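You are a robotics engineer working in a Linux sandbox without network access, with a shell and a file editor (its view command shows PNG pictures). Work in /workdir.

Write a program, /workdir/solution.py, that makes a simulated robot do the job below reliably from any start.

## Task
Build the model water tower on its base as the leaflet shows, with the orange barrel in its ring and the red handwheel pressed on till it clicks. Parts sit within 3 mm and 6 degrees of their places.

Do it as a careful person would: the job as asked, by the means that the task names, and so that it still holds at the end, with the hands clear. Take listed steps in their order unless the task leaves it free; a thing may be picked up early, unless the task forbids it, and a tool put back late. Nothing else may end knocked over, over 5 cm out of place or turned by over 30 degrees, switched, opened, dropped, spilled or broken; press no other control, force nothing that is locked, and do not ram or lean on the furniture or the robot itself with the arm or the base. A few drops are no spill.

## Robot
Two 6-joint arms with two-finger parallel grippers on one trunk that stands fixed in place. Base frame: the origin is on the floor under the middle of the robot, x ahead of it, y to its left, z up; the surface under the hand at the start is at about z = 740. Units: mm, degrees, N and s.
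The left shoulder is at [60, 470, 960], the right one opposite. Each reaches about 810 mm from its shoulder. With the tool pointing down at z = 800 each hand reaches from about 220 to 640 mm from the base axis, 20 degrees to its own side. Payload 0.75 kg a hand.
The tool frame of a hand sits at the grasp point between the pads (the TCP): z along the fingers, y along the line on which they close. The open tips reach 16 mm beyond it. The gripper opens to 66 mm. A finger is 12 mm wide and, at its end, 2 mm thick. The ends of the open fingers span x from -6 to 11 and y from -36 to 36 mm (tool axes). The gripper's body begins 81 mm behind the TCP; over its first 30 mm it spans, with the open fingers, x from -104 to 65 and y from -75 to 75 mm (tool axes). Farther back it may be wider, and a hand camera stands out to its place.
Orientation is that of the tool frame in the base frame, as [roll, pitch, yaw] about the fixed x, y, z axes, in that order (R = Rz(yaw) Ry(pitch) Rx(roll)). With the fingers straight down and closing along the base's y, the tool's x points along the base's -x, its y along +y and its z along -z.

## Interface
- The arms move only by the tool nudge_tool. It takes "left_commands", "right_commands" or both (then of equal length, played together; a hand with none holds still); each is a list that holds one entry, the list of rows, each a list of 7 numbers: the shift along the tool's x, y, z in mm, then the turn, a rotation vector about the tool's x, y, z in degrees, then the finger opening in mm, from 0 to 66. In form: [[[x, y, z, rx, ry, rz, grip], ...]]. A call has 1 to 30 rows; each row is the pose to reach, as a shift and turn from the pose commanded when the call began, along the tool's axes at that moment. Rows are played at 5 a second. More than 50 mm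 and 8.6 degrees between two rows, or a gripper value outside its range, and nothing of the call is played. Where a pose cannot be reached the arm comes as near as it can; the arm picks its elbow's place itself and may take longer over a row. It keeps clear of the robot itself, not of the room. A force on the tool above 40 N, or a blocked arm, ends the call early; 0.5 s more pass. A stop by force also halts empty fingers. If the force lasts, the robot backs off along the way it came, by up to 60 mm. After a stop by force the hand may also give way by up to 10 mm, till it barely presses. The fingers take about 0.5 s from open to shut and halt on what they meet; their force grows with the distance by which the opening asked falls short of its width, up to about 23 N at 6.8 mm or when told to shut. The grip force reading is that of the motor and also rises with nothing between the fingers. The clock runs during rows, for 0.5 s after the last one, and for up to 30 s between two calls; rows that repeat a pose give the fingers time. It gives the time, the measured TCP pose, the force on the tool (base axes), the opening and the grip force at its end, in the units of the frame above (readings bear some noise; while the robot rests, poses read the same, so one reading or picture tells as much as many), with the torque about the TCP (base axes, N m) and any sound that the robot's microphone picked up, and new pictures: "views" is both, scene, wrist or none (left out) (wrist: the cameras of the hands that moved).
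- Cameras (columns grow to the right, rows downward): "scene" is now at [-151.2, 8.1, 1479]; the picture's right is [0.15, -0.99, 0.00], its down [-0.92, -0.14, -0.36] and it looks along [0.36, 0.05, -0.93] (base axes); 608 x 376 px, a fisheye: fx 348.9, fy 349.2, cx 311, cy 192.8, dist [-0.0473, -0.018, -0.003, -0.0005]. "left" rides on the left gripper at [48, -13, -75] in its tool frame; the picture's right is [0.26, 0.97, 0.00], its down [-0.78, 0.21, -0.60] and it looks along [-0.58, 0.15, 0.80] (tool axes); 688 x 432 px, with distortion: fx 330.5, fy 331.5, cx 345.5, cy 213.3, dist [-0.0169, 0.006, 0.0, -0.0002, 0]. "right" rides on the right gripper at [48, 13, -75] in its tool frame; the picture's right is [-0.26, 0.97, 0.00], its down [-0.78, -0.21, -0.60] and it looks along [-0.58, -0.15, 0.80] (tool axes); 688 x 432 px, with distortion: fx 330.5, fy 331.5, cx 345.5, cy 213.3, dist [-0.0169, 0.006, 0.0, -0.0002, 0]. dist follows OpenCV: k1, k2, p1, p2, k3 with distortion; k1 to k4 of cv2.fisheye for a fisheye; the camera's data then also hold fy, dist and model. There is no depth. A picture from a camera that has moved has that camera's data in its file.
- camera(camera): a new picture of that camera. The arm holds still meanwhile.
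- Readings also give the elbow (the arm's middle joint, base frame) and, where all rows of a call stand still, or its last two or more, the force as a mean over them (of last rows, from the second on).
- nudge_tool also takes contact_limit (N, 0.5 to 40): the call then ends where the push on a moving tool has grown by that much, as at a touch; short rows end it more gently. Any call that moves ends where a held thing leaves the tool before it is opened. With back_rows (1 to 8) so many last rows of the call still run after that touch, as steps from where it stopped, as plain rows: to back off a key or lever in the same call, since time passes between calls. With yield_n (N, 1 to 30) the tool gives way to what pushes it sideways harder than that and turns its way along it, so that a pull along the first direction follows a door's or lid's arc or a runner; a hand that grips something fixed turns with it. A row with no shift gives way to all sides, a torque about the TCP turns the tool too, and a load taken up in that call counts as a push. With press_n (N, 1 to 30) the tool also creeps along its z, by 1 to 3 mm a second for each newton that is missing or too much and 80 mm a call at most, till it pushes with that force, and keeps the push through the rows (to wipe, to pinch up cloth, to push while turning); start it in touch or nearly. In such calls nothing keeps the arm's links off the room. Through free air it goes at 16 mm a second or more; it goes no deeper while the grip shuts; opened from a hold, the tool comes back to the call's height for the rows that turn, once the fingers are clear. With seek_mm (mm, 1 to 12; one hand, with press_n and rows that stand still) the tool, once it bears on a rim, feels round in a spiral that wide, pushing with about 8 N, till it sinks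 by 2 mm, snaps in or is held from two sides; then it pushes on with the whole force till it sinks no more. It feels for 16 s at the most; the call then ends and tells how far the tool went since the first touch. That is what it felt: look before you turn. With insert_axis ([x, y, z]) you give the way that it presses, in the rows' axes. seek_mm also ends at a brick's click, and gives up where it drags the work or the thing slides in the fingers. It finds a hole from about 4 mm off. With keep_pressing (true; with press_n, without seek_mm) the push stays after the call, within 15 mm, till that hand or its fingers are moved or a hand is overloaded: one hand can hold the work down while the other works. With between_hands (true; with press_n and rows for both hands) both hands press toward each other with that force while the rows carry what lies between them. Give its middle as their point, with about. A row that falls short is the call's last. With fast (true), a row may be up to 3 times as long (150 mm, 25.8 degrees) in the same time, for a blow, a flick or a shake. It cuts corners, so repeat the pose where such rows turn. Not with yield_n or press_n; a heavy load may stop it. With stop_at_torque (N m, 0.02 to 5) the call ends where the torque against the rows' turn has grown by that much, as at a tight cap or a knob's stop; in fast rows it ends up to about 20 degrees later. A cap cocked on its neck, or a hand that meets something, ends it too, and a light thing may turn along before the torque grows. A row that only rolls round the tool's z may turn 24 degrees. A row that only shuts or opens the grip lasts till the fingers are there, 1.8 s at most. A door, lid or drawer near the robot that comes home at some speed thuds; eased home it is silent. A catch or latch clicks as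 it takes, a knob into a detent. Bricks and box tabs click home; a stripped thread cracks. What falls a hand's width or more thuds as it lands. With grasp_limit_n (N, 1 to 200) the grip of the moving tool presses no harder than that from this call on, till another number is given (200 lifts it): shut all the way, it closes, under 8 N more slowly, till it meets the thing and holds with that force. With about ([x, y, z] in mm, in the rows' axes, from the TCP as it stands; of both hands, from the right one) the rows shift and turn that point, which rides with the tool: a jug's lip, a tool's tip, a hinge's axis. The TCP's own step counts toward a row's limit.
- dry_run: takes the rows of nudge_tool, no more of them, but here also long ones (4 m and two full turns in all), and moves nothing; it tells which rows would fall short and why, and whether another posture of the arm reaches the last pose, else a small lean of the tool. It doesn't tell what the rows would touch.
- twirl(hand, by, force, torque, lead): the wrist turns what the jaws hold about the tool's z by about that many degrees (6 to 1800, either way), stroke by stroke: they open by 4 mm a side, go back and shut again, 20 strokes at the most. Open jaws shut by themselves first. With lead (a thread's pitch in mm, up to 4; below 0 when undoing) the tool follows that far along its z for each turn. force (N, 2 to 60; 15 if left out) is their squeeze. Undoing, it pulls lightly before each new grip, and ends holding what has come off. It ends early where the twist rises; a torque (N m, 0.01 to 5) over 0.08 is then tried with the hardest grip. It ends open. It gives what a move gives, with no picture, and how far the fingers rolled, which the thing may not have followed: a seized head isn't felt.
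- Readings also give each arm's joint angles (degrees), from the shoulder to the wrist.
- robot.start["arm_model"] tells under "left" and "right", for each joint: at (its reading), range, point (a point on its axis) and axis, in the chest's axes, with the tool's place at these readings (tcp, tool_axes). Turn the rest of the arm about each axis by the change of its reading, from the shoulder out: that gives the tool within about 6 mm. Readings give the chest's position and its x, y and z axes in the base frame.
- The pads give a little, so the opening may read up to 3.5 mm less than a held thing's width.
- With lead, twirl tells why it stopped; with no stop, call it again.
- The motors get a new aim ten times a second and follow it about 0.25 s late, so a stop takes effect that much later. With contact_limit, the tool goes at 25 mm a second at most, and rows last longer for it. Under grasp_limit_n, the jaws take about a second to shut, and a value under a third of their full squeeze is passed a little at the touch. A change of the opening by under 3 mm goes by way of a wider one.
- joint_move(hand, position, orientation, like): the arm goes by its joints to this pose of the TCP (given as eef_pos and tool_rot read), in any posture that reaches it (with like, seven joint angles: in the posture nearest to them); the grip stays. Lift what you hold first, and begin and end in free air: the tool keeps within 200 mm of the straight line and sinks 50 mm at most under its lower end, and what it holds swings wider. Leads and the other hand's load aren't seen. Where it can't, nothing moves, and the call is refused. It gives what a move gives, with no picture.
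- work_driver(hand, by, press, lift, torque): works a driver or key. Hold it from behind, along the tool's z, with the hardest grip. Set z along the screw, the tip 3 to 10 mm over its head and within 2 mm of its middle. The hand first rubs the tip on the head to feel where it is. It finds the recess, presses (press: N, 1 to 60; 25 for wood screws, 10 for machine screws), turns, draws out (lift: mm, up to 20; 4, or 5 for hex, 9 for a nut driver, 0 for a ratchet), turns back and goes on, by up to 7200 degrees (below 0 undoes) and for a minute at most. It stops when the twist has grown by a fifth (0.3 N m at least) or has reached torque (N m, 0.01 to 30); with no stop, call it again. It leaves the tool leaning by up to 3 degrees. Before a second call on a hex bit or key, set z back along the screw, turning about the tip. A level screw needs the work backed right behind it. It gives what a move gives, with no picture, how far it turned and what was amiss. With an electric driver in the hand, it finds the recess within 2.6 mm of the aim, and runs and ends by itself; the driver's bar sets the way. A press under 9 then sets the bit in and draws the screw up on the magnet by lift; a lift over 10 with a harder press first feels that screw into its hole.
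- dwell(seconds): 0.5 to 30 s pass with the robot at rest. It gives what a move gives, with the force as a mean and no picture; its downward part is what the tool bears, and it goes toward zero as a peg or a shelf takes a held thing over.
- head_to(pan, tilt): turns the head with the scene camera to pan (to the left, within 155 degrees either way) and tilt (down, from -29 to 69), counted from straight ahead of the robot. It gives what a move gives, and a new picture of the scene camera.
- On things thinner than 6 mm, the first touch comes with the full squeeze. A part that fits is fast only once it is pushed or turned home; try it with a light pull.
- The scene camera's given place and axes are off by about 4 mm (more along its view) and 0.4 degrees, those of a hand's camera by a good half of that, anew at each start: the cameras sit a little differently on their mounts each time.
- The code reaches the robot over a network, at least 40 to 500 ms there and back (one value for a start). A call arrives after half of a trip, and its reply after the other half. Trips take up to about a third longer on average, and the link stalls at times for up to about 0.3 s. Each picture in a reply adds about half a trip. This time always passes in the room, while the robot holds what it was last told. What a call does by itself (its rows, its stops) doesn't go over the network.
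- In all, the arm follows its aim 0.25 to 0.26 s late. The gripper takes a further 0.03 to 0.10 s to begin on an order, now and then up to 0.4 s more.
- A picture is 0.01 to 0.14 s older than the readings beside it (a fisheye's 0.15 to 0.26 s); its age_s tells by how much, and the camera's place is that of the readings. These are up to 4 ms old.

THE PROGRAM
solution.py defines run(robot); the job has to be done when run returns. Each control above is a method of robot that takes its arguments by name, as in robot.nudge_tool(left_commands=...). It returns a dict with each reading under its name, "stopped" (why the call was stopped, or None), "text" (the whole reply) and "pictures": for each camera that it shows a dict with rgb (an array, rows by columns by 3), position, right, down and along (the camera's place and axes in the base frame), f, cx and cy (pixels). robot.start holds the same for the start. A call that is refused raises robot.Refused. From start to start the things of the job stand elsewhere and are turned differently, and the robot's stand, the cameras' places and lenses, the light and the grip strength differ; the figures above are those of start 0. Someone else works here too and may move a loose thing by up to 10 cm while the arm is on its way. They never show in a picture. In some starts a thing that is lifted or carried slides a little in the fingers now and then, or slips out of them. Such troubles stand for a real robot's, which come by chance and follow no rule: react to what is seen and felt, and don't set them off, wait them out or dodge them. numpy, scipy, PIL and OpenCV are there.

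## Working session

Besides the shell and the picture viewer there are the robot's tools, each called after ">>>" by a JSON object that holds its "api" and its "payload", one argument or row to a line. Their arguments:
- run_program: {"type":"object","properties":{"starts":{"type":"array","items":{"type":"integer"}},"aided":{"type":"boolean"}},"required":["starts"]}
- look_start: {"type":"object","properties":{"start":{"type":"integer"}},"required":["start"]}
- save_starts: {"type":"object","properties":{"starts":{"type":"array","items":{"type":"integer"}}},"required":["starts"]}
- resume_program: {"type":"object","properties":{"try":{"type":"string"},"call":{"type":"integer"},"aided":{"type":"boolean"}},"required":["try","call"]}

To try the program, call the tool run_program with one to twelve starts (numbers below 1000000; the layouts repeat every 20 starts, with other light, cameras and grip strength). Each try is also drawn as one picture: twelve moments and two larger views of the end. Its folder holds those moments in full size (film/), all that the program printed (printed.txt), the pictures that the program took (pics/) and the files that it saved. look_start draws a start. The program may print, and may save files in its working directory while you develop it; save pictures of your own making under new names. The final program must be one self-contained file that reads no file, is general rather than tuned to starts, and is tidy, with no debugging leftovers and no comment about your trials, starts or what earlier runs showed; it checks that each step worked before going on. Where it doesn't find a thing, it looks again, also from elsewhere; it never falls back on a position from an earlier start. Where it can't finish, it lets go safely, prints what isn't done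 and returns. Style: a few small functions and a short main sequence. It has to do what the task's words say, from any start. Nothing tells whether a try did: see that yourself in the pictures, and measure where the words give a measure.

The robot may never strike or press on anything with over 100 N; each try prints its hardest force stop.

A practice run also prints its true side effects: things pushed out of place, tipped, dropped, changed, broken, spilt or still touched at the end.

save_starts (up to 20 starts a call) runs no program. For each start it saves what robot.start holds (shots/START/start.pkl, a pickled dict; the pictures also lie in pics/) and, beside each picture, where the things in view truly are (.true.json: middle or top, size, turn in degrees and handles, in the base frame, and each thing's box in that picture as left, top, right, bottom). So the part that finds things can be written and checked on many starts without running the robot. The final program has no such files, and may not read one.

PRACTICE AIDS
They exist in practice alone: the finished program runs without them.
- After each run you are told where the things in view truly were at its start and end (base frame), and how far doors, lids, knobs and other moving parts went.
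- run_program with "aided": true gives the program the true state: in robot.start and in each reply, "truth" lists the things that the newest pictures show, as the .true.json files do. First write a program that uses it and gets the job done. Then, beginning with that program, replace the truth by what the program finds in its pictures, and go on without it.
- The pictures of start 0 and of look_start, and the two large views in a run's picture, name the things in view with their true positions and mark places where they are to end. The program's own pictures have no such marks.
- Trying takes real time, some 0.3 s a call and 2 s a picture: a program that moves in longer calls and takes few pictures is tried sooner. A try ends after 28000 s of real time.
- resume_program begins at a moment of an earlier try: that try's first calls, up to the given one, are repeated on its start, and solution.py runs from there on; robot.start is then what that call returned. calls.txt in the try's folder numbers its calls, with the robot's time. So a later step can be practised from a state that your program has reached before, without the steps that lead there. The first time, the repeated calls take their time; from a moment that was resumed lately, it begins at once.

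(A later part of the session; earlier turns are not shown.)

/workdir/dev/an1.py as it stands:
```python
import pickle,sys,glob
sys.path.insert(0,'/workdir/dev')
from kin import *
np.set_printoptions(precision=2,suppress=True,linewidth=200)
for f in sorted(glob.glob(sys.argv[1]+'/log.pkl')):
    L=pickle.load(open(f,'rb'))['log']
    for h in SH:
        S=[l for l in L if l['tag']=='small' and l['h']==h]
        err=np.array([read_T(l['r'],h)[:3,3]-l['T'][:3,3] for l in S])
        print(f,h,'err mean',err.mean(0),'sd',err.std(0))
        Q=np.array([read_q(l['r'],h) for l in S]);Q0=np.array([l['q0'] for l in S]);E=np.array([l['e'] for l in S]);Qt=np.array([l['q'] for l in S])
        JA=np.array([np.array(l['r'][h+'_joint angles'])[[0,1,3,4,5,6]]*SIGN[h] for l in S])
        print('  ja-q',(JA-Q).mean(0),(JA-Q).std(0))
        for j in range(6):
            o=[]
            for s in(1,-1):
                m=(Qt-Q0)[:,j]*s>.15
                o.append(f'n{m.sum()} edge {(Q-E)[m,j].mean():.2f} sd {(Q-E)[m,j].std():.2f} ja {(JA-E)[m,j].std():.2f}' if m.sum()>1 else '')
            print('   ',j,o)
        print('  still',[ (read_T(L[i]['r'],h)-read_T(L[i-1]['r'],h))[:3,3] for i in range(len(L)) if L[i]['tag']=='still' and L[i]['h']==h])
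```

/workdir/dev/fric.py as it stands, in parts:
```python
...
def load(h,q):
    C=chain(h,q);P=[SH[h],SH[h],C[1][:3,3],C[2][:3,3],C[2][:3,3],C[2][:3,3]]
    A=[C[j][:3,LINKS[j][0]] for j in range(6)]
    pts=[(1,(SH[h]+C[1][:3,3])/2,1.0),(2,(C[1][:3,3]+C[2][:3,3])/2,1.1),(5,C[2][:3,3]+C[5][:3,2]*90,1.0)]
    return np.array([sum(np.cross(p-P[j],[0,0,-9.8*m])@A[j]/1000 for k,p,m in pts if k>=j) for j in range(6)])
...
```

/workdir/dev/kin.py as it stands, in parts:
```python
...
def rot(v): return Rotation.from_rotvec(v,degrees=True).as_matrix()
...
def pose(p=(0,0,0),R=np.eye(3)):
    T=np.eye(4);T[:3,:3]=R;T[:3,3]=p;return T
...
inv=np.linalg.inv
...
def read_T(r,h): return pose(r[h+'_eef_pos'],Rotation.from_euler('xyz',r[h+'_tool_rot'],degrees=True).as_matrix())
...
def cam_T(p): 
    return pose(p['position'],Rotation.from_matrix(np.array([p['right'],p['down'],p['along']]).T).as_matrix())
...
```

>>> {"api": "run_program", "payload": {
  "starts": [6,13]
}}

```text
start 6: the program ran to its end; ended at 183 s after 120 calls; force stops 0; side effects: none; picture: runs/008_start6/film.png
truly, at the start (base frame, mm): tower base middle [438.0, -17.0, 759.0], turned -92.0 degrees; tower leg middle [480.0, 320.0, 805.0], turned -90.0 degrees; tower leg middle [480.0, 267.0, 805.0], turned -90.0 degrees; tower leg middle [480.0, 214.0, 805.0], turned -90.0 degrees; tower leg middle [480.0, 161.0, 805.0], turned -90.0 degrees; grey brace frame middle [392.0, -190.0, 761.0], turned -64.0 degrees; tower platform middle [506.0, -378.0, 767.0], turned -26.0 degrees; blue standpipe middle [405.0, 300.0, 816.0], turned -90.0 degrees; yellow model ladder middle [409.0, 200.0, 815.0], turned -90.0 degrees; green tank section middle [299.0, 57.0, 761.0],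 turned 142.0 degrees; cream tank section middle [304.0, -361.0, 769.0], turned 98.0 degrees; red tank roof middle [304.0, -493.0, 760.0], turned 92.0 degrees; orange model barrel middle [546.0, 189.0, 751.0], turned -86.0 degrees; red handwheel middle [430.0, 120.0, 747.0], turned 113.0 degrees; girder board middle [405.0, 240.0, 753.0], turned -90.0 degrees; tank board middle [405.0, -310.0, 748.0], turned -90.0 degrees
truly, at the end (base frame, mm): tower base middle [438.0, -17.0, 759.0], turned -92.0 degrees; tower leg middle [480.0, 320.0, 805.0], turned -90.0 degrees; tower leg middle [480.0, 267.0, 805.0], turned -90.0 degrees; tower leg middle [480.0, 214.0, 805.0], turned -90.0 degrees; tower leg middle [480.0, 161.0, 805.0], turned -90.0 degrees; grey brace frame middle [392.0, -190.0, 761.0], turned -64.0 degrees; tower platform middle [506.0, -378.0, 767.0], turned -26.0 degrees; blue standpipe middle [405.0, 300.0, 816.0], turned -90.0 degrees; yellow model ladder middle [409.0, 200.0, 815.0], turned -90.0 degrees; green tank section middle [299.0, 57.0, 761.0], turned 142.0 degrees; cream tank section middle [304.0, -361.0, 769.0], turned 98.0 degrees; red tank roof middle [304.0, -493.0, 760.0], turned 92.0 degrees; orange model barrel middle [546.0, 189.0, 751.0], turned -86.0 degrees; red handwheel middle [430.0, 120.0, 747.0], turned 113.0 degrees; tank board middle [405.0, -310.0, 748.0], turned -90.0 degrees; girder board middle [405.0, 240.0, 753.0], turned -90.0 degrees

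start 13: the program ran to its end; ended at 256 s after 120 calls; force stops 0; side effects: none; picture: runs/008_start13/film.png
truly, at the start (base frame, mm): tower base middle [340.0, -18.0, 759.0], turned -180.0 degrees; tower leg middle [480.0, 320.0, 805.0], turned -90.0 degrees; tower leg middle [480.0, 267.0, 805.0], turned -90.0 degrees; tower leg middle [480.0, 214.0, 805.0], turned -90.0 degrees; tower leg middle [480.0, 161.0, 805.0], turned -90.0 degrees; grey brace frame middle [465.0, -240.0, 765.0], turned -90.0 degrees; tower platform middle [503.0, -459.0, 760.0], turned -143.0 degrees; blue standpipe middle [405.0, 300.0, 816.0], turned -90.0 degrees; yellow model ladder middle [409.0, 200.0, 815.0], turned -90.0 degrees; green tank section middle [368.0, -183.0, 769.0], turned -28.0 degrees; cream tank section middle [589.0, -274.0, 761.0], turned 55.0 degrees; red tank roof middle [314.0, -357.0, 768.0], turned -32.0 degrees; orange model barrel middle [535.0, 304.0, 751.0], turned -92.0 degrees; red handwheel middle [325.0, 90.0, 746.0], turned -102.0 degrees; girder board middle [405.0, 240.0, 753.0], turned -90.0 degrees; water tower leaflet middle [682.0, 73.0, 873.0], turned -85.0 degrees
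truly, at the end (base frame, mm): tower base middle [340.0, -18.0, 759.0], turned -180.0 degrees; tower leg middle [480.0, 320.0, 805.0], turned -90.0 degrees; tower leg middle [480.0, 267.0, 805.0], turned -90.0 degrees; tower leg middle [480.0, 214.0, 805.0], turned -90.0 degrees; tower leg middle [480.0, 161.0, 805.0], turned -90.0 degrees; grey brace frame middle [465.0, -240.0, 765.0], turned -90.0 degrees; tower platform middle [503.0, -459.0, 760.0], turned -143.0 degrees; blue standpipe middle [405.0, 300.0, 816.0], turned -90.0 degrees; yellow model ladder middle [409.0, 200.0, 815.0], turned -90.0 degrees; green tank section middle [368.0, -183.0, 769.0], turned -28.0 degrees; cream tank section middle [589.0, -274.0, 761.0], turned 55.0 degrees; red tank roof middle [314.0, -357.0, 768.0], turned -32.0 degrees; orange model barrel middle [535.0, 304.0, 751.0], turned -92.0 degrees; red handwheel middle [325.0, 90.0, 746.0], turned -102.0 degrees; tank board middle [405.0, -310.0, 748.0], turned -90.0 degrees; girder board middle [405.0, 240.0, 753.0], turned -90.0 degrees
```

```bash
cd /workdir; python3 dev/an1.py 'runs/008_*'
```

```text
runs/008_start13/log.pkl left err mean [-0.14  0.48  0.16] sd [0.93 0.94 1.1 ]
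  ja-q [ 0.   -0.   -0.02  0.    0.06  0.05] [0.03 0.04 0.05 0.11 0.06 0.12]
    0 ['n12 edge -0.10 sd 0.09 ja 0.08', 'n15 edge 0.18 sd 0.11 ja 0.12']
    1 ['n26 edge 0.25 sd 0.13 ja 0.14', 'n13 edge 2.79 sd 0.20 ja 0.21']
    2 ['n15 edge -0.03 sd 0.22 ja 0.23', 'n29 edge 0.92 sd 0.26 ja 0.26']
    3 ['n24 edge -0.15 sd 0.30 ja 0.26', 'n14 edge -0.04 sd 0.27 ja 0.29']
    4 ['n21 edge 0.03 sd 0.23 ja 0.20', 'n12 edge 0.32 sd 0.30 ja 0.29']
    5 ['n17 edge 0.14 sd 0.32 ja 0.32', 'n26 edge 0.13 sd 0.29 ja 0.25']
  still [array([ 0.1, -0.1,  0.2]), array([ 0.1, -0.2,  0.5]), array([ 0.4, -0.1,  0.4]), array([0. , 0. , 0.1]), array([ 0.2, -0.2,  0.5])]
runs/008_start13/log.pkl right err mean [0.1  0.2  0.13] sd [0.82 0.74 1.26]
  ja-q [ 0.    0.   -0.02  0.03  0.06 -0.06] [0.03 0.04 0.06 0.07 0.05 0.08]
    0 ['n14 edge -0.12 sd 0.13 ja 0.12', 'n18 edge 0.13 sd 0.10 ja 0.09']
    1 ['n11 edge 0.47 sd 0.11 ja 0.11', 'n23 edge 2.62 sd 0.16 ja 0.16']
    2 ['n28 edge -0.01 sd 0.18 ja 0.19', 'n15 edge 0.72 sd 0.25 ja 0.27']
    3 ['n14 edge -0.03 sd 0.16 ja 0.13', 'n14 edge 0.03 sd 0.15 ja 0.15']
    4 ['n14 edge 0.03 sd 0.23 ja 0.25', 'n21 edge 0.13 sd 0.15 ja 0.17']
    5 ['n19 edge -0.01 sd 0.20 ja 0.19', 'n18 edge 0.07 sd 0.20 ja 0.16']
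  still [array([0. , 0.1, 0.1]), array([-0.2, -0.1, -0.2]), array([0.1, 0.1, 0.2]), array([0.3, 0.1, 0.4]), array([0.2, 0.2, 0.5])]
runs/008_start6/log.pkl left err mean [-0.06  0.2  -0.03] sd [0.56 0.67 0.6 ]
  ja-q [ 0.    0.   -0.03 -0.    0.08  0.05] [0.03 0.04 0.06 0.1  0.06 0.12]
    0 ['n10 edge -0.12 sd 0.04 ja 0.04', 'n13 edge 0.11 sd 0.07 ja 0.08']
    1 ['n22 edge 0.28 sd 0.07 ja 0.07', 'n16 edge 2.84 sd 0.08 ja 0.07']
    2 ['n14 edge 0.10 sd 0.15 ja 0.14', 'n26 edge 0.88 sd 0.15 ja 0.14']
    3 ['n20 edge -0.04 sd 0.15 ja 0.14', 'n15 edge 0.03 sd 0.35 ja 0.27']
    4 ['n19 edge -0.07 sd 0.13 ja 0.14', 'n12 edge 0.13 sd 0.15 ja 0.14']
    5 ['n15 edge 0.04 sd 0.37 ja 0.29', 'n24 edge 0.10 sd 0.19 ja 0.16']
  still [array([-0.2,  0.2, -0.2]), array([ 0.3, -0.2,  0.4]), array([ 0. , -0.1,  0.2]), array([0. , 0. , 0.2]), array([-0.1, -0.1,  0.3])]
runs/008_start6/log.pkl right err mean [-0.19  0.04 -0.22] sd [0.52 0.75 1.29]
  ja-q [-0.01  0.   -0.02  0.01  0.08 -0.06] [0.03 0.04 0.06 0.06 0.06 0.08]
    0 ['n13 edge -0.11 sd 0.07 ja 0.07', 'n18 edge 0.18 sd 0.06 ja 0.06']
    1 ['n15 edge 0.17 sd 0.07 ja 0.08', 'n23 edge 2.80 sd 0.08 ja 0.09']
    2 ['n26 edge 0.01 sd 0.20 ja 0.19', 'n20 edge 0.91 sd 0.13 ja 0.13']
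    3 ['n14 edge -0.09 sd 0.15 ja 0.14', 'n11 edge 0.04 sd 0.18 ja 0.15']
    4 ['n19 edge -0.12 sd 0.09 ja 0.08', 'n20 edge 0.21 sd 0.16 ja 0.16']
    5 ['n16 edge 0.00 sd 0.17 ja 0.14', 'n21 edge 0.16 sd 0.16 ja 0.14']
  still [array([-0.1, -0.2,  0. ]), array([0.1, 0.1, 0.3]), array([ 0.1, -0.1,  0.1]), array([-0.1,  0.1, -0.1]), array([0.2, 0.1, 0.3])]
```

```bash
cd /workdir
cat > dev/ba0.py <<'EOF'
import sys,json,cv2
sys.path.insert(0,'/workdir/dev')
from kin import *
from scipy.optimize import least_squares
np.set_printoptions(precision=1,suppress=True,linewidth=200)
obs={'053':dict(O=(313,268),D=(291,178),C=(405,245),A=(337,369),slot=(408,327),sp=(431,178)),
'056':dict(O=(336,228),D=(310,129),A=(366,340),slot=(442,293),ring=(316,411)),
'049':dict(O=(391,264),A=(355,180),C=(277,291),D=(443,380),slot=(283,220),ring=(385,155),sp=(222,386)),
'046':dict(O=(342,272),A=(261,231),B=(385,204),C=(284,363),D=(441,316),ring=(257,192)),
'060':dict(O=(326,219),A=(373,151),C=(242,174),B=(425,263),D=(259,306),slot=(302,144),ring=(433,156)),
'042':dict(O=(324,335),B=(366,262),D=(412,382),slot=(214,368),ring=(246,244))}
fix=dict(A=(-35,-35,30),B=(-35,35,30),C=(35,-35,30),D=(35,35,30))
free=dict(O=(0,0,30),slot=(0,-60,25),ring=(-75,-40,18),sp=(75,-35,39))
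cams={k:json.load(open(f'runs/005_start13/pics/{k}_right.json')) for k in obs}
B=pose([340,-18,740],rot([0,0,180]))
def proj(c,T,P):
    return cv2.projectPoints(np.array(P,float),Rotation.from_matrix(T[:3,:3]).as_rotvec(),T[:3,3],np.array([[c['f'],0,c['cx']],[0,c['fy'],c['cy']],[0,0,1]]),np.array(c['dist']))[0][:,0]
def unpack(x):
    pts=dict(fix,**dict(zip(free,x[:12].reshape(4,3))))
    return pts,{k:inv(cam_T(cams[k]))@B@pose(d[:3],rot(d[3:])) for k,d in zip(obs,x[12:].reshape(-1,6))}
def res(x):
    pts,Ts=unpack(x)
    return np.concatenate([(proj(cams[k],Ts[k],[pts[n] for n in o])-([687,431]-np.array(list(o.values())))).ravel() for k,o in obs.items()])
s=least_squares(res,np.r_[np.ravel(list(free.values())),np.zeros(36)])
pts,Ts=unpack(s.x);print(pts,np.std(s.fun));print(s.x[12:].reshape(-1,6))
import pickle;pickle.dump(Ts,open('dev/ba0.pkl','wb'))
out=[]
for k,z in(('053',30),('056',12)):
    im=cv2.imread(f'runs/005_start13/pics/{k}_right.png')
    xs,ys=np.meshgrid(np.arange(-110,110,1/3),np.arange(85,-95,-1/3))
    u=proj(cams[k],Ts[k],np.c_[xs.ravel(),ys.ravel(),np.full(xs.size,z)]).astype(np.float32).reshape(*xs.shape,2)
    o=cv2.remap(im,u[...,0],u[...,1],cv2.INTER_CUBIC)
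    o[15::30,::3]=(255,255,0);o[::3,::30]=(255,255,0)
    out.append(o)
cv2.imwrite('dev/v/a.png',np.hstack(out))
EOF
python3 dev/ba0.py
```

```text
{'A': (-35, -35, 30), 'B': (-35, 35, 30), 'C': (35, -35, 30), 'D': (35, 35, 30), 'O': array([ 0.1,  0.2, 27.5]), 'slot': array([ -0.1, -57.5,  22.5]), 'ring': array([-72.9, -33.2,  19.4]), 'sp': array([ 73.1, -29.7,  34.1])} 0.4989191818707212
[[-0.2 11.4  6.1 -0.7 -2.6  0.9]
 [-0.7 11.1  4.1 -0.9 -3.6  1.4]
 [ 1.7 12.   5.8  0.2 -1.2  1.5]
 [ 5.7 11.1  7.6 -1.5 -2.8  1.7]
 [ 0.2 12.   5.  -1.2 -1.4  1.4]
 [ 5.5 11.   6.6 -1.8 -1.5  1.9]]
```

View /workdir/dev/v/a.png

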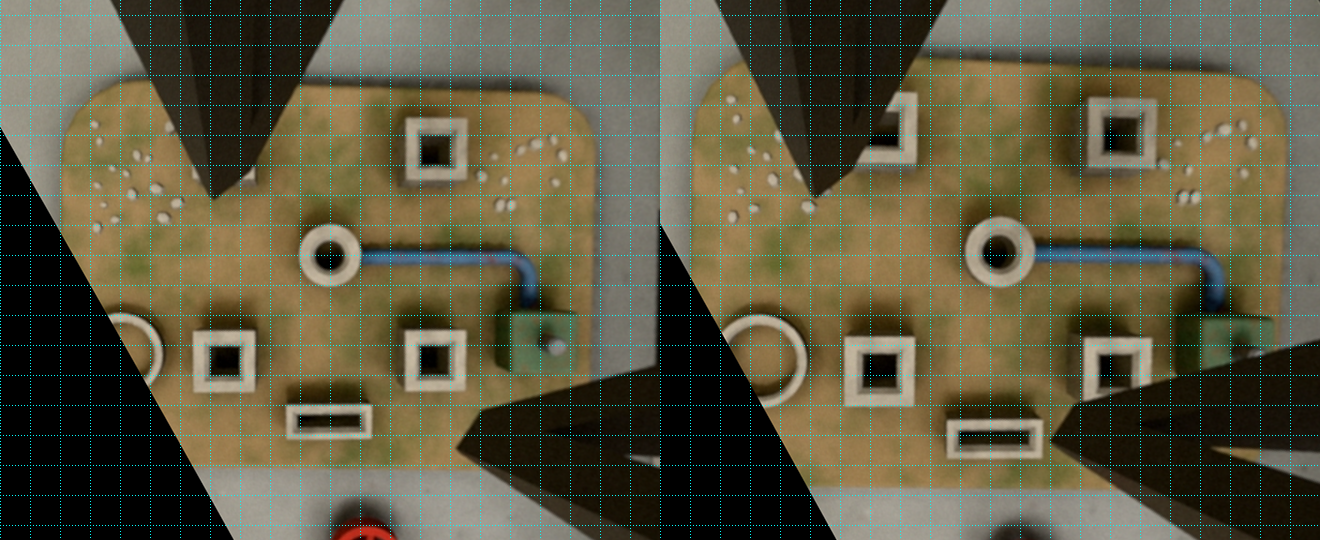

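```bash
cd /workdir; cat > dev/geom.py <<'EOF'
import cv2
import numpy as np
from numpy.linalg import inv, norm
from scipy.spatial import ConvexHull
from scipy.spatial.transform import Rotation


# ---------------------------------------------------------------- poses (4 x 4; mm, degrees)

def pose(shift=(0, 0, 0), spin=(0, 0, 0)):
    T = np.eye(4)
    T[:3, :3] = Rotation.from_rotvec(spin, degrees=True).as_matrix()
    T[:3, 3] = shift
    return T


def moved(step):
    return pose(step[:3], step[3:])


def twist(T):
    return np.r_[T[:3, 3], Rotation.from_matrix(T[:3, :3]).as_rotvec(degrees=True)]


def turn(axis, angle):
    """Turns about x, y or z (axis 0, 1, 2); the angle may be an array."""
    c, s = np.cos(np.radians(angle)), np.sin(np.radians(angle))
    i, j = (axis + 1) % 3, (axis + 2) % 3
    T = np.zeros(np.shape(angle) + (4, 4))
    T[..., 3, 3] = T[..., axis, axis] = 1
    T[..., i, i] = T[..., j, j] = c
    T[..., j, i], T[..., i, j] = s, -s
    return T


def apply(T, points):
    return np.asarray(points, float) @ np.swapaxes(T[..., :3, :3], -1, -2) + T[..., None, :3, 3]


def unit(v):
    return v / (norm(v, axis=-1, keepdims=True) + 1e-12)


def heading(T):
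    return np.degrees(np.arctan2(T[..., 1, 0] - T[..., 0, 1], T[..., 0, 0] + T[..., 1, 1]))


def tilt(T):
    return np.degrees(np.arccos(np.clip(T[..., 2, 2], -1, 1)))


# ---------------------------------------------------------------- solids

RIDGE, GROOVE, SMOOTH, MOUTH = range(4)


class Solid:
    """A profile of (radius, z) points swept round a circle, or round a rectangle of half sides box."""

    def __init__(self, paint, profile, box=None, at=(0, 0, 0), spin=(0, 0, 0), weight=1.0):
        self.paint, self.weight = paint, weight
        profile = np.array(profile, float)
        count = 4 if box else 24
        angle = (np.arange(count) + 0.5) * 2 * np.pi / count
        corner = np.c_[np.cos(angle), np.sin(angle)]
        side = unit(corner + np.roll(corner, -1, 0))
        corner = np.sign(corner) if box else corner * 1.004
        core = corner * box if box else 0
        rings = np.array([np.c_[core + r * corner, np.full(count, z)] for r, z in profile])
        slope = unit(np.diff(profile, axis=0))[:, ::-1] * [1, -1]
        slope = np.vstack([[0, -1], slope, [0, 1]])
        faces = np.array([np.c_[side * out, np.full(count, up)] for out, up in slope])
        edges = []
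        for i, ring in enumerate(rings):
            inner = slope[i, 0] < -0.1 or slope[i + 1, 0] < -0.1
            convex = slope[i, 0] * slope[i + 1, 1] > slope[i, 1] * slope[i + 1, 0]
            if convex or not inner:
                kind = MOUTH if inner else RIDGE if convex else GROOVE
                edges.append((ring, np.roll(ring, -1, 0), faces[i], faces[i + 1], np.full(count, kind)))
            if slope[i, 0] > 0.1:
                edges.append((rings[i - 1], ring, np.roll(faces[i], 1, 0), faces[i],
                              np.full(count, RIDGE if box else SMOOTH)))
        T = pose(at, spin)
        start, end, one, other, self.kind = map(np.concatenate, zip(*edges))
        self.start, self.end = apply(T, start), apply(T, end)
        self.normals = np.stack([one, other], 1) @ T[:3, :3].T
        self.hull = Hull(apply(T, rings.reshape(-1, 3)))


class Hull:
    def __init__(self, points):
        hull = ConvexHull(points)
        self.corners = hull.points[hull.vertices]
        self.planes = np.unique(hull.equations.round(4), axis=0)
        self.middle = (self.corners.min(0) + self.corners.max(0)) / 2
        self.radius = norm(self.corners - self.middle, axis=1).max()

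    def gap(self, points):
        """Roughly how far the points lie outside."""
        return (points @ self.planes[:, :3].T + self.planes[:, 3]).max(-1)

    def hides(self, eye, points, margin):
        ray = points - eye
        near = norm(np.cross(unit(ray), self.middle - eye), axis=1) < self.radius + margin
        rate = ray[near] @ self.planes[:, :3].T
        with np.errstate(divide='ignore', invalid='ignore'):
            cut = (margin - self.planes[:, 3] - self.planes[:, :3] @ eye) / rate
        enter = np.where(rate < 0, cut, 0).max(1, initial=0)
        leave = np.where(rate >= 0, cut, 1).min(1, initial=1)
        near[near] = enter < leave
        return near


class Shape:
    """A rigid thing: its solids, and points along their edges."""

    def __init__(self, solids, spacing=2.0):
        self.solids = solids
        self.hulls = [s.hull for s in solids]
        self.corners = np.vstack([h.corners for h in self.hulls])
        start, end, normals, kind = (np.concatenate([getattr(s, key) for s in solids])
                                     for key in ('start', 'end', 'normals', 'kind'))
        owner = np.concatenate([np.full(len(s.kind), i) for i, s in enumerate(solids)])
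        count = np.ceil(norm(end - start, axis=1) / spacing).astype(int) * [solids[i].weight > 0 for i in owner]
        self.edge = np.repeat(np.arange(len(count)), count)
        self.share = np.concatenate([(np.arange(n) + 0.5) / n for n in count if n])[:, None] if count.any() else np.zeros((0, 1))
        self.points = start[self.edge] * (1 - self.share) + end[self.edge] * self.share
        self.along = unit(end - start)[self.edge]
        self.normals, self.kind, self.owner = normals[self.edge], kind[self.edge], owner[self.edge]
        self.weight = np.array([s.weight for s in solids])[self.owner] * np.minimum(1, (norm(end - start, axis=1) / np.maximum(count, 1))[self.edge] / spacing * 1.3)
EOF
cat > dev/vis.py <<'EOF'
from geom import *


# ---------------------------------------------------------------- pictures

class View:
    """One picture with its lens, its colour gradients and what may hide things in it."""

    def __init__(self, picture):
        self.rgb = picture['rgb']
        self.focal = np.array([picture['f'], picture['fy']])
        self.centre = np.array([picture['cx'], picture['cy']])
        self.dist, self.fisheye = picture['dist'], picture['model'] == 'fisheye'
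        self.size = np.array(self.rgb.shape[1::-1])
        self.log = np.log(cv2.GaussianBlur(self.rgb.astype(np.float32), (0, 0), 0.7) + 12)
        mix = np.float32([[0.33, 0.34, 0.33], [0.7, -0.7, 0], [0.35, 0.35, -0.7]])
        tones = cv2.transform(self.log, mix)
        tones[..., 1:] = cv2.GaussianBlur(tones[..., 1:], (0, 0), 0.7)
        self.slopes = [cv2.Sobel(tones, cv2.CV_32F, dx, 1 - dx, scale=1 / 8) for dx in (1, 0)]
        self.floor = max(0.018, 2.2 * np.median(norm(self.slopes[0][::4, ::4], axis=2)))
        self.screens = []
        self.edge_maps = None

    def project(self, points):
        x, y, z = np.moveaxis(points, -1, 0)
        z = np.maximum(z, 1.0)
        x, y, k = x / z, y / z, self.dist
        rr = x * x + y * y
        if self.fisheye:
            r = np.sqrt(rr) + 1e-9
            a = np.arctan(r)
            gain = a * (1 + k[0] * a ** 2 + k[1] * a ** 4 + k[2] * a ** 6 + k[3] * a ** 8) / r
            flat = x * gain, y * gain
        else:
            rr = np.minimum(rr, 3)
            gain = 1 + k[0] * rr + k[1] * rr ** 2 + k[4] * rr ** 3
            flat = (x * gain + 2 * k[2] * x * y + k[3] * (rr + 2 * x * x),
                    y * gain + 2 * k[3] * x * y + k[2] * (rr + 2 * y * y))
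        return np.stack(flat, -1) * self.focal + self.centre

    def inside(self, pixels, border=4):
        return ((pixels > border) & (pixels < self.size - 1 - border)).all(-1)

    def strength(self, slope_x, slope_y, nx, ny):
        """How clear an edge with the normal (nx, ny) is, 0 to 1, with its raw and its signed contrast."""
        across = slope_x * nx + slope_y * ny
        power = (across ** 2).sum(-1)
        stray = ((slope_y * nx - slope_x * ny) ** 2).sum(-1)
        return power / (power + 4 * stray + self.floor ** 2), np.sqrt(power), across[..., 0]

    def maps(self):
        """Edge strength for each of eight directions, on the ridges of the contrast only."""
        if self.edge_maps is None:
            self.edge_maps = []
            for a in np.arange(8) * np.pi / 8:
                nx, ny = np.float32([np.cos(a), np.sin(a)])
                clear, contrast, _ = self.strength(*self.slopes, nx, ny)
                ahead, behind = (cv2.warpAffine(contrast, np.float32([[1, 0, s * nx], [0, 1, s * ny]]),
                                                tuple(self.size)) for s in (1, -1))
                ridge = clear * ((contrast >= ahead) & (contrast >= behind))
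                self.edge_maps.append(cv2.GaussianBlur(ridge, (0, 0), 1.5))
            self.edge_maps = np.array(self.edge_maps)
        return self.edge_maps


def lookup(image, pixels):
    return cv2.remap(image, pixels.astype(np.float32), None, cv2.INTER_LINEAR, borderMode=cv2.BORDER_REPLICATE)


def visible(view, shape, T, screens, limit=450):
    """Indices of the edge points of a shape at T (camera frame) that the view should show."""
    eye = inv(T)[:3, 3]
    front = np.einsum('nkj,nj->nk', shape.normals, eye - shape.points) > 0
    faces = front.sum(1)
    shown = np.select([shape.kind == SMOOTH, shape.kind == GROOVE], [faces == 1, faces == 2], faces > 0)
    index = np.flatnonzero(shown)
    index = index[view.inside(view.project(apply(T, shape.points[index])))]
    index = index[np.unique(np.linspace(0, len(index) - 1, min(len(index), 2 * limit)).astype(int))]
    for i, hull in enumerate(shape.hulls):
        index = index[(shape.owner[index] == i) | ~hull.hides(eye, shape.points[index], -0.25)]
    for hulls, place, margin in screens:
        back = inv(place)
        for hull in hulls:
            index = index[~hull.hides(back[:3, 3], apply(back @ T, shape.points[index]), margin)]
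    return index[np.unique(np.linspace(0, len(index) - 1, min(len(index), limit)).astype(int))]


def outline(view, shape, index, T):
    """Pixels and normals of edge points, their motion with the pose, and which side should be brighter."""
    local = shape.points[index]
    points = apply(T, local)
    pixels = view.project(points)
    motion = np.stack([view.project(points + 0.1 * axis) - pixels for axis in T[:3, :3].T], -1) * 10
    normal = unit(np.einsum('nij,nj->ni', motion, shape.along[index]))[:, ::-1] * [1, -1]
    shift = np.einsum('ni,nij->nj', normal, motion)
    faces = shape.normals[index]
    facing = np.einsum('nkj,nj->nk', faces, unit(inv(T)[:3, 3] - local))
    swap = faces[:, 0, 2] > faces[:, 1, 2]
    upper, lower = np.where(swap[:, None, None], faces, faces[:, ::-1]).transpose(1, 0, 2)
    onto_upper = upper * (upper * lower).sum(1, keepdims=True) - lower
    known = (upper[:, 2] - lower[:, 2] > 0.25) & ((facing.min(1) > 0.1) & (shape.kind[index] == RIDGE)
                                                  | (shape.kind[index] == MOUTH))
    brighter = np.sign((shift * onto_upper).sum(1)) * known
    return pixels, normal, np.c_[shift, np.radians(np.cross(local, shift))], brighter


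def edge_peaks(view, pixels, normal, brighter, reach):
    """Offsets along the normals of the picture's edges, and how clear each is."""
    offsets = np.arange(-reach - 1, reach + 2.0)
    at = pixels[:, None] + offsets[:, None] * normal[:, None]
    clear, contrast, signed = view.strength(*(lookup(s, at) for s in view.slopes),
                                            normal[:, 0, None, None], normal[:, 1, None, None])
    before, here, after = contrast[:, :-2], contrast[:, 1:-1], contrast[:, 2:]
    peak = (here > before) & (here >= after)
    fine = np.where(peak, (after - before) / (4 * here - 2 * before - 2 * after + 1e-9), 0)
    clear = np.where(signed * brighter[:, None] < 0, 0.15 * clear, clear)
    return offsets[1:-1] + fine, clear[:, 1:-1] * peak


def refine(view, shape, index, prior, stiffness, T, widths=(2.5, 1.6, 1.1, 0.8)):
    """Pulls the edges of a shape onto the picture's. Gives the pose, its information and the match."""
    weight = shape.weight[index]
    worth = min(1.0, 40 / weight.sum()) / 0.4 ** 2
    for width in widths:
        pixels, normal, jacobian, brighter = outline(view, shape, index, T)
        offsets, clear = edge_peaks(view, pixels, normal, brighter, int(2.5 * width + 1))
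        away, step = twist(inv(prior) @ T), np.zeros(6)
        for _ in range(3):
            pull = clear * np.exp(-0.5 * ((offsets - (jacobian @ step)[:, None]) / width) ** 2)
            match = pull.max(1)
            pull = pull ** 2 * (weight / ((pull ** 2).sum(1) + 0.08))[:, None] * worth / max(1, width) ** 2
            information = jacobian.T @ (jacobian * pull.sum(1)[:, None])
            step = np.linalg.solve(information + stiffness, jacobian.T @ (pull * offsets).sum(1) - stiffness @ away)
        T = T @ moved(step)
    return T, information, match @ weight / weight.sum()


def likely_shifts(view, shape, index, T, spread, count):
    """Steps from T, within its spread, that shift the outline onto many edges."""
    pixels, normal, _, _ = outline(view, shape, index[::len(index) // 200 + 1], T)
    middle = shape.points[index].mean(0, keepdims=True)
    spot = view.project(apply(T, middle))[0]
    motion = np.array([view.project(apply(T @ moved(0.1 * d), middle))[0] - spot for d in np.eye(6)]).T * 10
    scatter = motion @ spread @ motion.T + 1e-3 * np.eye(2)
    reach = np.minimum(3 * np.sqrt(np.diag(scatter)), 70).astype(int)
    if reach.max() < 3:
        return []
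    grid = np.stack(np.meshgrid(*(np.arange(-r, r + 1, 2) for r in reach + reach % 2)), -1)
    at = np.clip(pixels.round().astype(int) + grid[:, :, None], 0, view.size - 1)
    bins = np.round(np.arctan2(normal[:, 1], normal[:, 0]) / np.pi * 8).astype(int) % 8
    score = view.maps()[bins, at[..., 1], at[..., 0]].mean(-1).astype(np.float32)
    score *= np.exp(-0.015 * np.einsum('...i,ij,...j', grid, inv(scatter), grid)).astype(np.float32)
    tops = score == cv2.dilate(score, np.ones((3, 3)))
    best = grid[tops][np.argsort(-score[tops])[:count]]
    return list(best @ (spread @ motion.T @ inv(scatter)).T)


def fit(view, shape, prior, spread, screens=(), starts=(np.eye(4),), count=3):
    """The best pose of a shape near a prior one (camera frame): pose, information, match, points used."""
    stiffness = inv(spread)
    found = []
    for start in starts:
        T = prior @ start
        index = visible(view, shape, T, screens)
        if len(index) < 20:
            continue
        for step in [np.zeros(6)] + likely_shifts(view, shape, index, T, spread, count):
            result, _, match = refine(view, shape, index, prior, stiffness, T @ moved(step), (2.5, 1.6, 1.1))
            away = twist(inv(prior) @ result)
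            found.append((match - 0.003 * away @ stiffness @ away, result))
    if found:
        T = max(found, key=lambda f: f[0])[1]
        index = visible(view, shape, T, screens)
        if len(index) >= 20:
            return *refine(view, shape, index, prior, stiffness, T, (2.0, 1.3, 0.9, 0.8)), len(index)
    return prior, np.zeros((6, 6)), 0.0, 0
EOF
cat > dev/tools.py <<'EOF'
import sys,json,pickle,glob
sys.path.insert(0,'/workdir/dev')
from vis import *
import kin
np.set_printoptions(precision=2,suppress=True,linewidth=200)
def loadpic(f):
    f=f.replace('.png','');d=json.load(open(f+'.json'));d['rgb']=cv2.imread(f+'.png')[:,:,::-1].copy();return d
def draw(view,items,zoom=3,box=None,size=None,flip=True,screens=(),gain=1.0):
    pts=[]
    for shape,T in items:
        i=visible(view,shape,T,screens,3000)
        if len(i): pts.append(view.project(apply(T,shape.points[i])))
    P=np.vstack(pts) if pts else np.array([[0,0],view.size-1.])
    if box is None: box=np.r_[np.maximum(P.min(0)-15,0),np.minimum(P.max(0)+15,view.size)].astype(int)
    box=np.array(box)
    if size: zoom=size/max(box[2:]-box[:2])
    im=cv2.resize(np.clip(view.rgb[box[1]:box[3],box[0]:box[2],::-1]*gain,0,255).astype(np.uint8),None,fx=zoom,fy=zoom,interpolation=cv2.INTER_CUBIC)
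    for p in ((P-box[:2]+.5)*zoom-.5).round().astype(int):
        if 0<=p[0]<im.shape[1]-1 and 0<=p[1]<im.shape[0]-1: im[p[1]:p[1]+2,p[0]:p[0]+2]=(255,255,0) if pts else 0
    return im[::-1,::-1].copy() if flip else im
def sheet(ims,cols,out='/workdir/dev/v/a.png'):
    H=max(i.shape[0] for i in ims);W=max(i.shape[1] for i in ims)
    ims=[cv2.copyMakeBorder(i,0,H-i.shape[0],0,W-i.shape[1],0) for i in ims]
    while len(ims)%cols: ims.append(ims[0]*0)
    cv2.imwrite(out,np.vstack([np.hstack(ims[i:i+cols]) for i in range(0,len(ims),cols)]))
def tune(build,params,free,obs,rounds=3,spread=np.diag([3,3,3,2,2,2.])**2,quiet=False):
    """obs: list of [view,T,screens]; refines params and poses together"""
    params=dict(params)
    for rd in range(rounds):
        S=build(**params);dP=[]
        for k in free:
            S2=build(**dict(params,**{k:params[k]+.05}))
            a=np.concatenate([s.start for s in S2.solids]);b=np.concatenate([s.end for s in S2.solids])
            dP.append((a[S.edge]*(1-S.share)+b[S.edge]*S.share-S.points)/.05)
        dP=np.stack(dP,-1);H=np.eye(len(free))*2;g=np.zeros(len(free));ms=[]
        for o in obs:
            v,T,scr=o[:3];i=visible(v,S,T,scr,1500)
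            if len(i)<20: continue
            o[1],_,m=refine(v,S,i,T,inv(spread),T,(1.6,1.1));ms.append(m)
            px,n,J,br=outline(v,S,i,o[1]);w=1.6 if rd<rounds-3 else 1.0
            off,cl=edge_peaks(v,px,n,br,5);pull=(cl*np.exp(-.5*(off/w)**2))**2;pull/=pull.sum(1)[:,None]+.08
            W=pull.sum(1);Wr=(pull*off).sum(1);Jp=np.einsum('nj,njk->nk',J[:,:3],dP[i])
            A=J.T@(J*W[:,None])+inv(spread)*.1;B=J.T@(Jp*W[:,None]);K=np.linalg.solve(A,B)
            H+=Jp.T@(Jp*W[:,None])-B.T@K;g+=Jp.T@Wr-K.T@(J.T@Wr)
        for k,d in zip(free,np.linalg.solve(H,g)): params[k]+=d*1.3
    if not quiet: print('match',np.mean(ms).round(3),len(ms),{k:round(float(params[k]),2) for k in free})
    return params
EOF
cat > dev/m_base.py <<'EOF'
from tools import *
def socket(paint,z0,z1,outer,mouth,hole,sink,box=None,at=(0,0,0),w=1):
    return Solid(paint,[(outer,z0),(outer,z1),(mouth,z1),(hole,z1-sink),(hole,z0)],box,at,weight=w)
def base(p=35,z0=14,zs=35,so=10.2,sm=7.3,sh=5.5,sk=2,zo=32.5,oo=10.5,om=7.3,oh=5.5,ok=2,ly=-57.5,zl=27.5,la=9,lo=6,lm=4,lh=2.5,lk=1.5,rx=-73,ry=-33,zr=22,ro=15,rm=12.5,vx=73,vy=-30,vw=10.5,zv=31,sr=3,zp=39,pr=3,pz=17,px=60):
    S=[socket('stone',z0,zs,so,sm,sh,sk,(0,0),(x,y,0)) for x in(-p,p) for y in(-p,p)]
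    S+=[socket('stone',z0,zo,oo,om,oh,ok),socket('stone',z0,zl,lo,lm,lh,lk,(la,0),(0,ly,0)),
        Solid('stone',[(ro,z0),(ro,zr),(rm,zr),(rm,z0)],None,(rx,ry,0)),
        Solid('green',[(vw,z0),(vw,zv)],(0,0),(vx,vy,0)),Solid('steel',[(sr,zv),(sr,zp)],None,(vx,vy,0)),
        Solid('blue',[(pr,10),(pr,px)],None,(0,0,pz),(0,90,0))]
    return Shape(S)
import inspect
defaults=lambda f:{k:v.default for k,v in inspect.signature(f).parameters.items()}
if __name__=='__main__':
    Ts=pickle.load(open('dev/ba0.pkl','rb'))
    obs=[[View(loadpic(f'runs/005_start13/pics/{k}_right')),T@pose([0,0,-5]),()] for k,T in Ts.items()]
    P=defaults(base);P=tune(base,P,[k for k in P if k not in('p','zs','px')],obs,12)
    pickle.dump(P,open('dev/p_base.pkl','wb'))
    sheet([draw(o[0],[(base(**P),o[1])],size=760) for o in (obs[2],obs[4])],2)
EOF
time python3 dev/m_base.py
```

```text
Traceback (most recent call last):
  File "/workdir/dev/m_base.py", line 16, in <module>
    P=defaults(base);P=tune(base,P,[k for k in P if k not in('p','zs','px')],obs,12)
                       ~~~~^^^^^^^^^^^^^^^^^^^^^^^^^^^^^^^^^^^^^^^^^^^^^^^^^^^^^^^^^
  File "/workdir/dev/tools.py", line 34, in tune
    dP.append((a[S.edge]*(1-S.share)+b[S.edge]*S.share-S.points)/.05)
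               ~^^^^^^^^
IndexError: index 432 is out of bounds for axis 0 with size 432

real	0m2.902s
user	0m3.526s
sys	0m0.079s
```

View /workdir/dev/v/a.png

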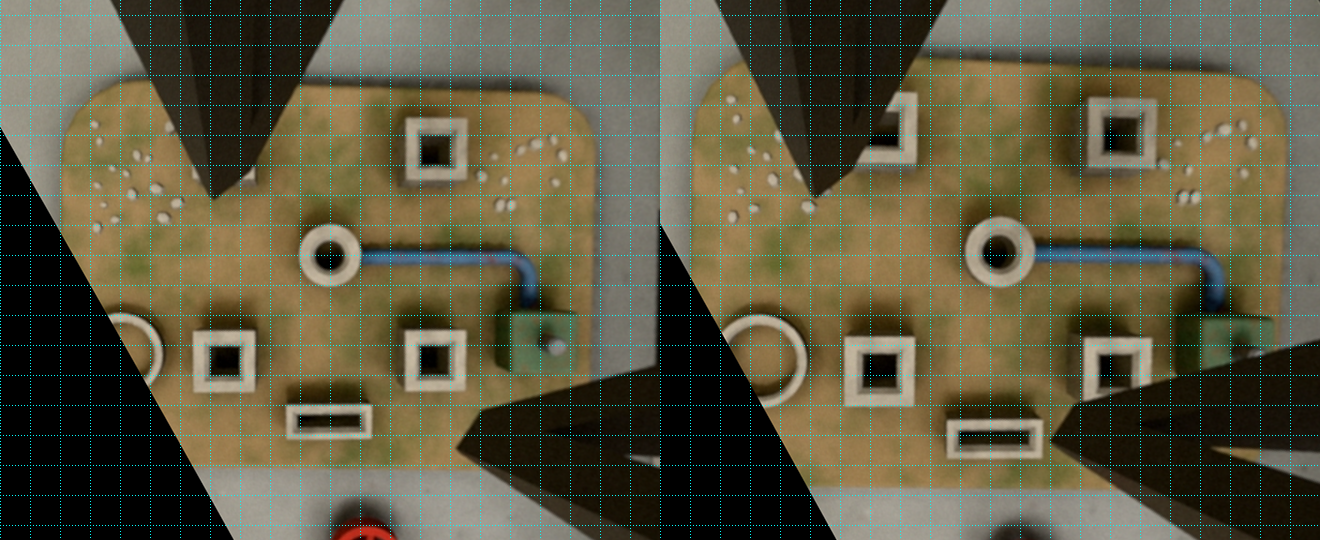

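```bash
cd /workdir; python3 - <<'EOF'
import re
s=open('dev/tools.py').read()
s=s.replace("dP.append((a[S.edge]*(1-S.share)+b[S.edge]*S.share-S.points)/.05)","dP.append((a[S.edge]*(1-S.share)+b[S.edge]*S.share-S.points)/.05 if len(a)==sum(len(s.start) for s in S.solids) else 0*S.points)")
s=s.replace("H=np.eye(len(free))*2","H=np.eye(len(free))*10").replace("params[k]+=d*1.3","params[k]+=np.clip(d*1.3,-.5,.5)")
open('dev/tools.py','w').write(s)
EOF
sed -i 's/size=760/size=680/' dev/m_base.py; time python3 dev/m_base.py
```

```text
match 0.655 6 {'z0': 20.0, 'so': 10.18, 'sm': 4.75, 'sh': 4.67, 'sk': 1.19, 'zo': 32.79, 'oo': 10.44, 'om': 4.61, 'oh': 4.65, 'ok': 0.94, 'ly': -56.99, 'zl': 29.39, 'la': 8.51, 'lo': 6.19, 'lm': 3.09, 'lh': 1.92, 'lk': 1.65, 'rx': -71.94, 'ry': -34.0, 'zr': 24.59, 'ro': 14.46, 'rm': 10.93, 'vx': 71.84, 'vy': -29.32, 'vw': 10.68, 'zv': 34.33, 'sr': 2.94, 'zp': 42.44, 'pr': 2.81, 'pz': 18.88}
real	0m3.573s
user	0m4.425s
sys	0m0.052s
```

View /workdir/dev/v/a.png

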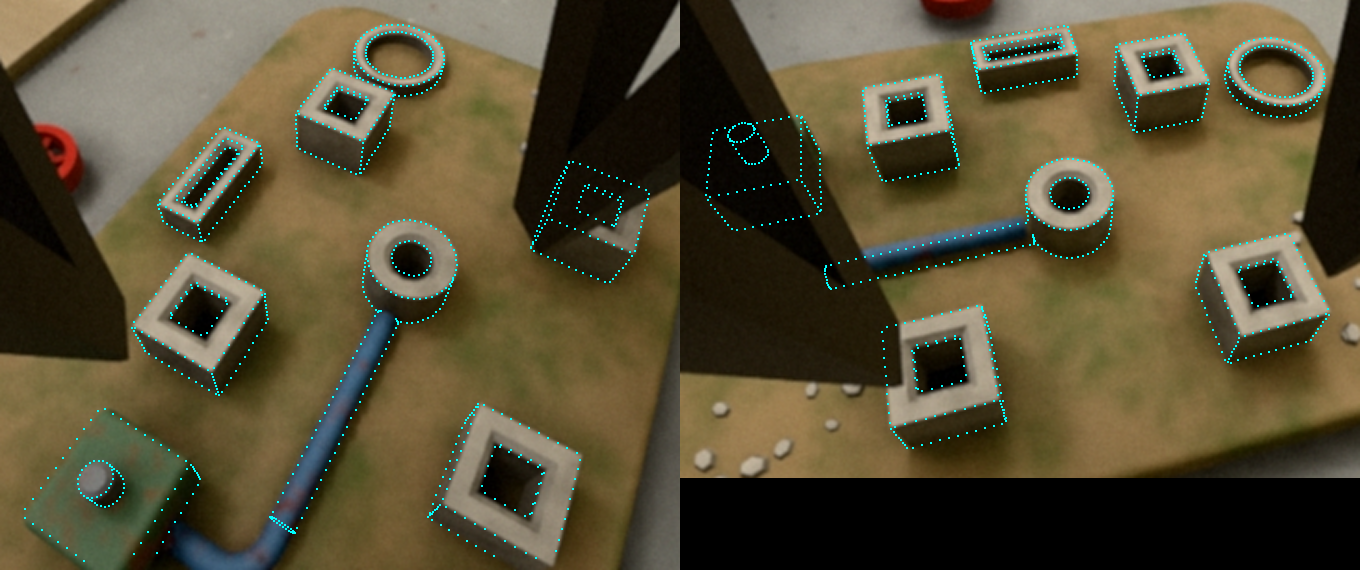

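```bash
cd /workdir; python3 - <<'EOF'
s=open('dev/vis.py').read()
a=s.index("        self.log = "); b=s.index("        self.floor")
s=s[:a]+'''        self.smooth = cv2.GaussianBlur(self.rgb.astype(np.float32), (0, 0), 0.7)
        tones = cv2.transform(self.smooth, np.float32([[0.33, 0.34, 0.33], [0.7, -0.7, 0], [0.35, 0.35, -0.7]]))
        tones[..., 1:] = cv2.GaussianBlur(tones[..., 1:], (0, 0), 0.7)
        level = cv2.GaussianBlur(tones[..., 0], (0, 0), 7)[..., None] + 15
        self.slopes = [cv2.Sobel(tones, cv2.CV_32F, dx, 1 - dx, scale=1 / 8) / level for dx in (1, 0)]
'''+s[b:]
open('dev/vis.py','w').write(s)
EOF
cat > dev/m_base2.py <<'EOF'
from m_base import *
P=defaults(base);P.update(z0=16.5,zs=31.5,sm=7,sh=5.3,sk=2,zo=29.3,om=7,oh=5.3,ok=2,ly=-57,zl=26,la=8.5,lo=6.2,lm=4,lh=2.2,lk=2,rx=-72,ry=-34,zr=21,ro=14.5,rm=11.5,vx=72,vy=-29.5,vw=10.6,zv=31,sr=3,zp=39,pz=18,pr=2.8)
S=base(**P);obs=[];meta=[]
import time;t0=time.time()
for f in sorted(glob.glob('runs/007_*/log.pkl')):
    d=pickle.load(open(f,'rb'));t=[t for t in d['start']['truth'] if t['name']=='tower base'][0]
    B=pose([*t['centre'][:2],740],[0,0,t['yaw']])@pose([0,8,0])
    ms=[]
    for l in d['log']:
        if l['tag']!='relax': continue
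        h=l['h'];pic=l['r']['pictures'][h];v=View(pic);C=kin.cam_T(pic);T0=inv(C)@B
        hand=inv(kin.read_T(l['r'],h))@B
        A=np.array([twist(inv(hand)@moved(e*.01)@hand)*100 for e in np.eye(6)]).T
        sp=A@np.diag([7,7,7,3,3,3.])**2@A.T
        T,I,m,n=fit(v,S,T0,sp,starts=[pose(spin=[0,0,a]) for a in(0,-4,4)])
        ms.append(m);meta.append(dict(f=f,h=h,T=T,I=I,m=m,n=n,C=C,B=B,r={k:x for k,x in l['r'].items() if k not in('pictures','text','truth')},pic=pic))
    print(f,np.sort(ms)[[0,3,8,15,22,30,43]])
print(time.time()-t0)
pickle.dump(meta,open('dev/meta7.pkl','wb'))
good=[m for m in meta if m['m']>.42][::3]
obs=[[View(m['pic']),m['T'],()] for m in good]
P=tune(base,P,[k for k in P if k not in('p','zs','px')],obs,7)
pickle.dump(P,open('dev/p_base.pkl','wb'))
o=sorted(obs,key=lambda o:o[1][2,3])
sheet([draw(o[0],[(base(**P),o[1])],size=680) for o in o[:2]],2)
EOF
time python3 dev/m_base2.py
```

```text
runs/007_start0/log.pkl [0.49 0.54 0.55 0.57 0.58 0.61 0.66]
runs/007_start1/log.pkl [0.52 0.55 0.56 0.57 0.58 0.59 0.61]
runs/007_start12/log.pkl [0.49 0.52 0.54 0.55 0.57 0.61 0.63]
runs/007_start13/log.pkl [0.48 0.51 0.53 0.55 0.56 0.59 0.62]
runs/007_start15/log.pkl [0.54 0.55 0.57 0.58 0.6  0.61 0.66]
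runs/007_start6/log.pkl [0.53 0.56 0.58 0.59 0.6  0.61 0.66]
67.29294204711914
match 0.725 88 {'z0': 16.38, 'so': 10.1, 'sm': 5.08, 'sh': 5.03, 'sk': 1.0, 'zo': 29.52, 'oo': 10.29, 'om': 5.03, 'oh': 5.07, 'ok': 1.13, 'ly': -56.9, 'zl': 25.52, 'la': 8.8, 'lo': 5.92, 'lm': 2.36, 'lh': 2.31, 'lk': 0.82, 'rx': -72.02, 'ry': -34.04, 'zr': 21.84, 'ro': 14.33, 'rm': 11.28, 'vx': 71.79, 'vy': -29.19, 'vw': 10.64, 'zv': 31.08, 'sr': 2.63, 'zp': 39.68, 'pr': 2.07, 'pz': 20.35}
real	1m19.502s
user	1m20.452s
sys	0m3.986s
```

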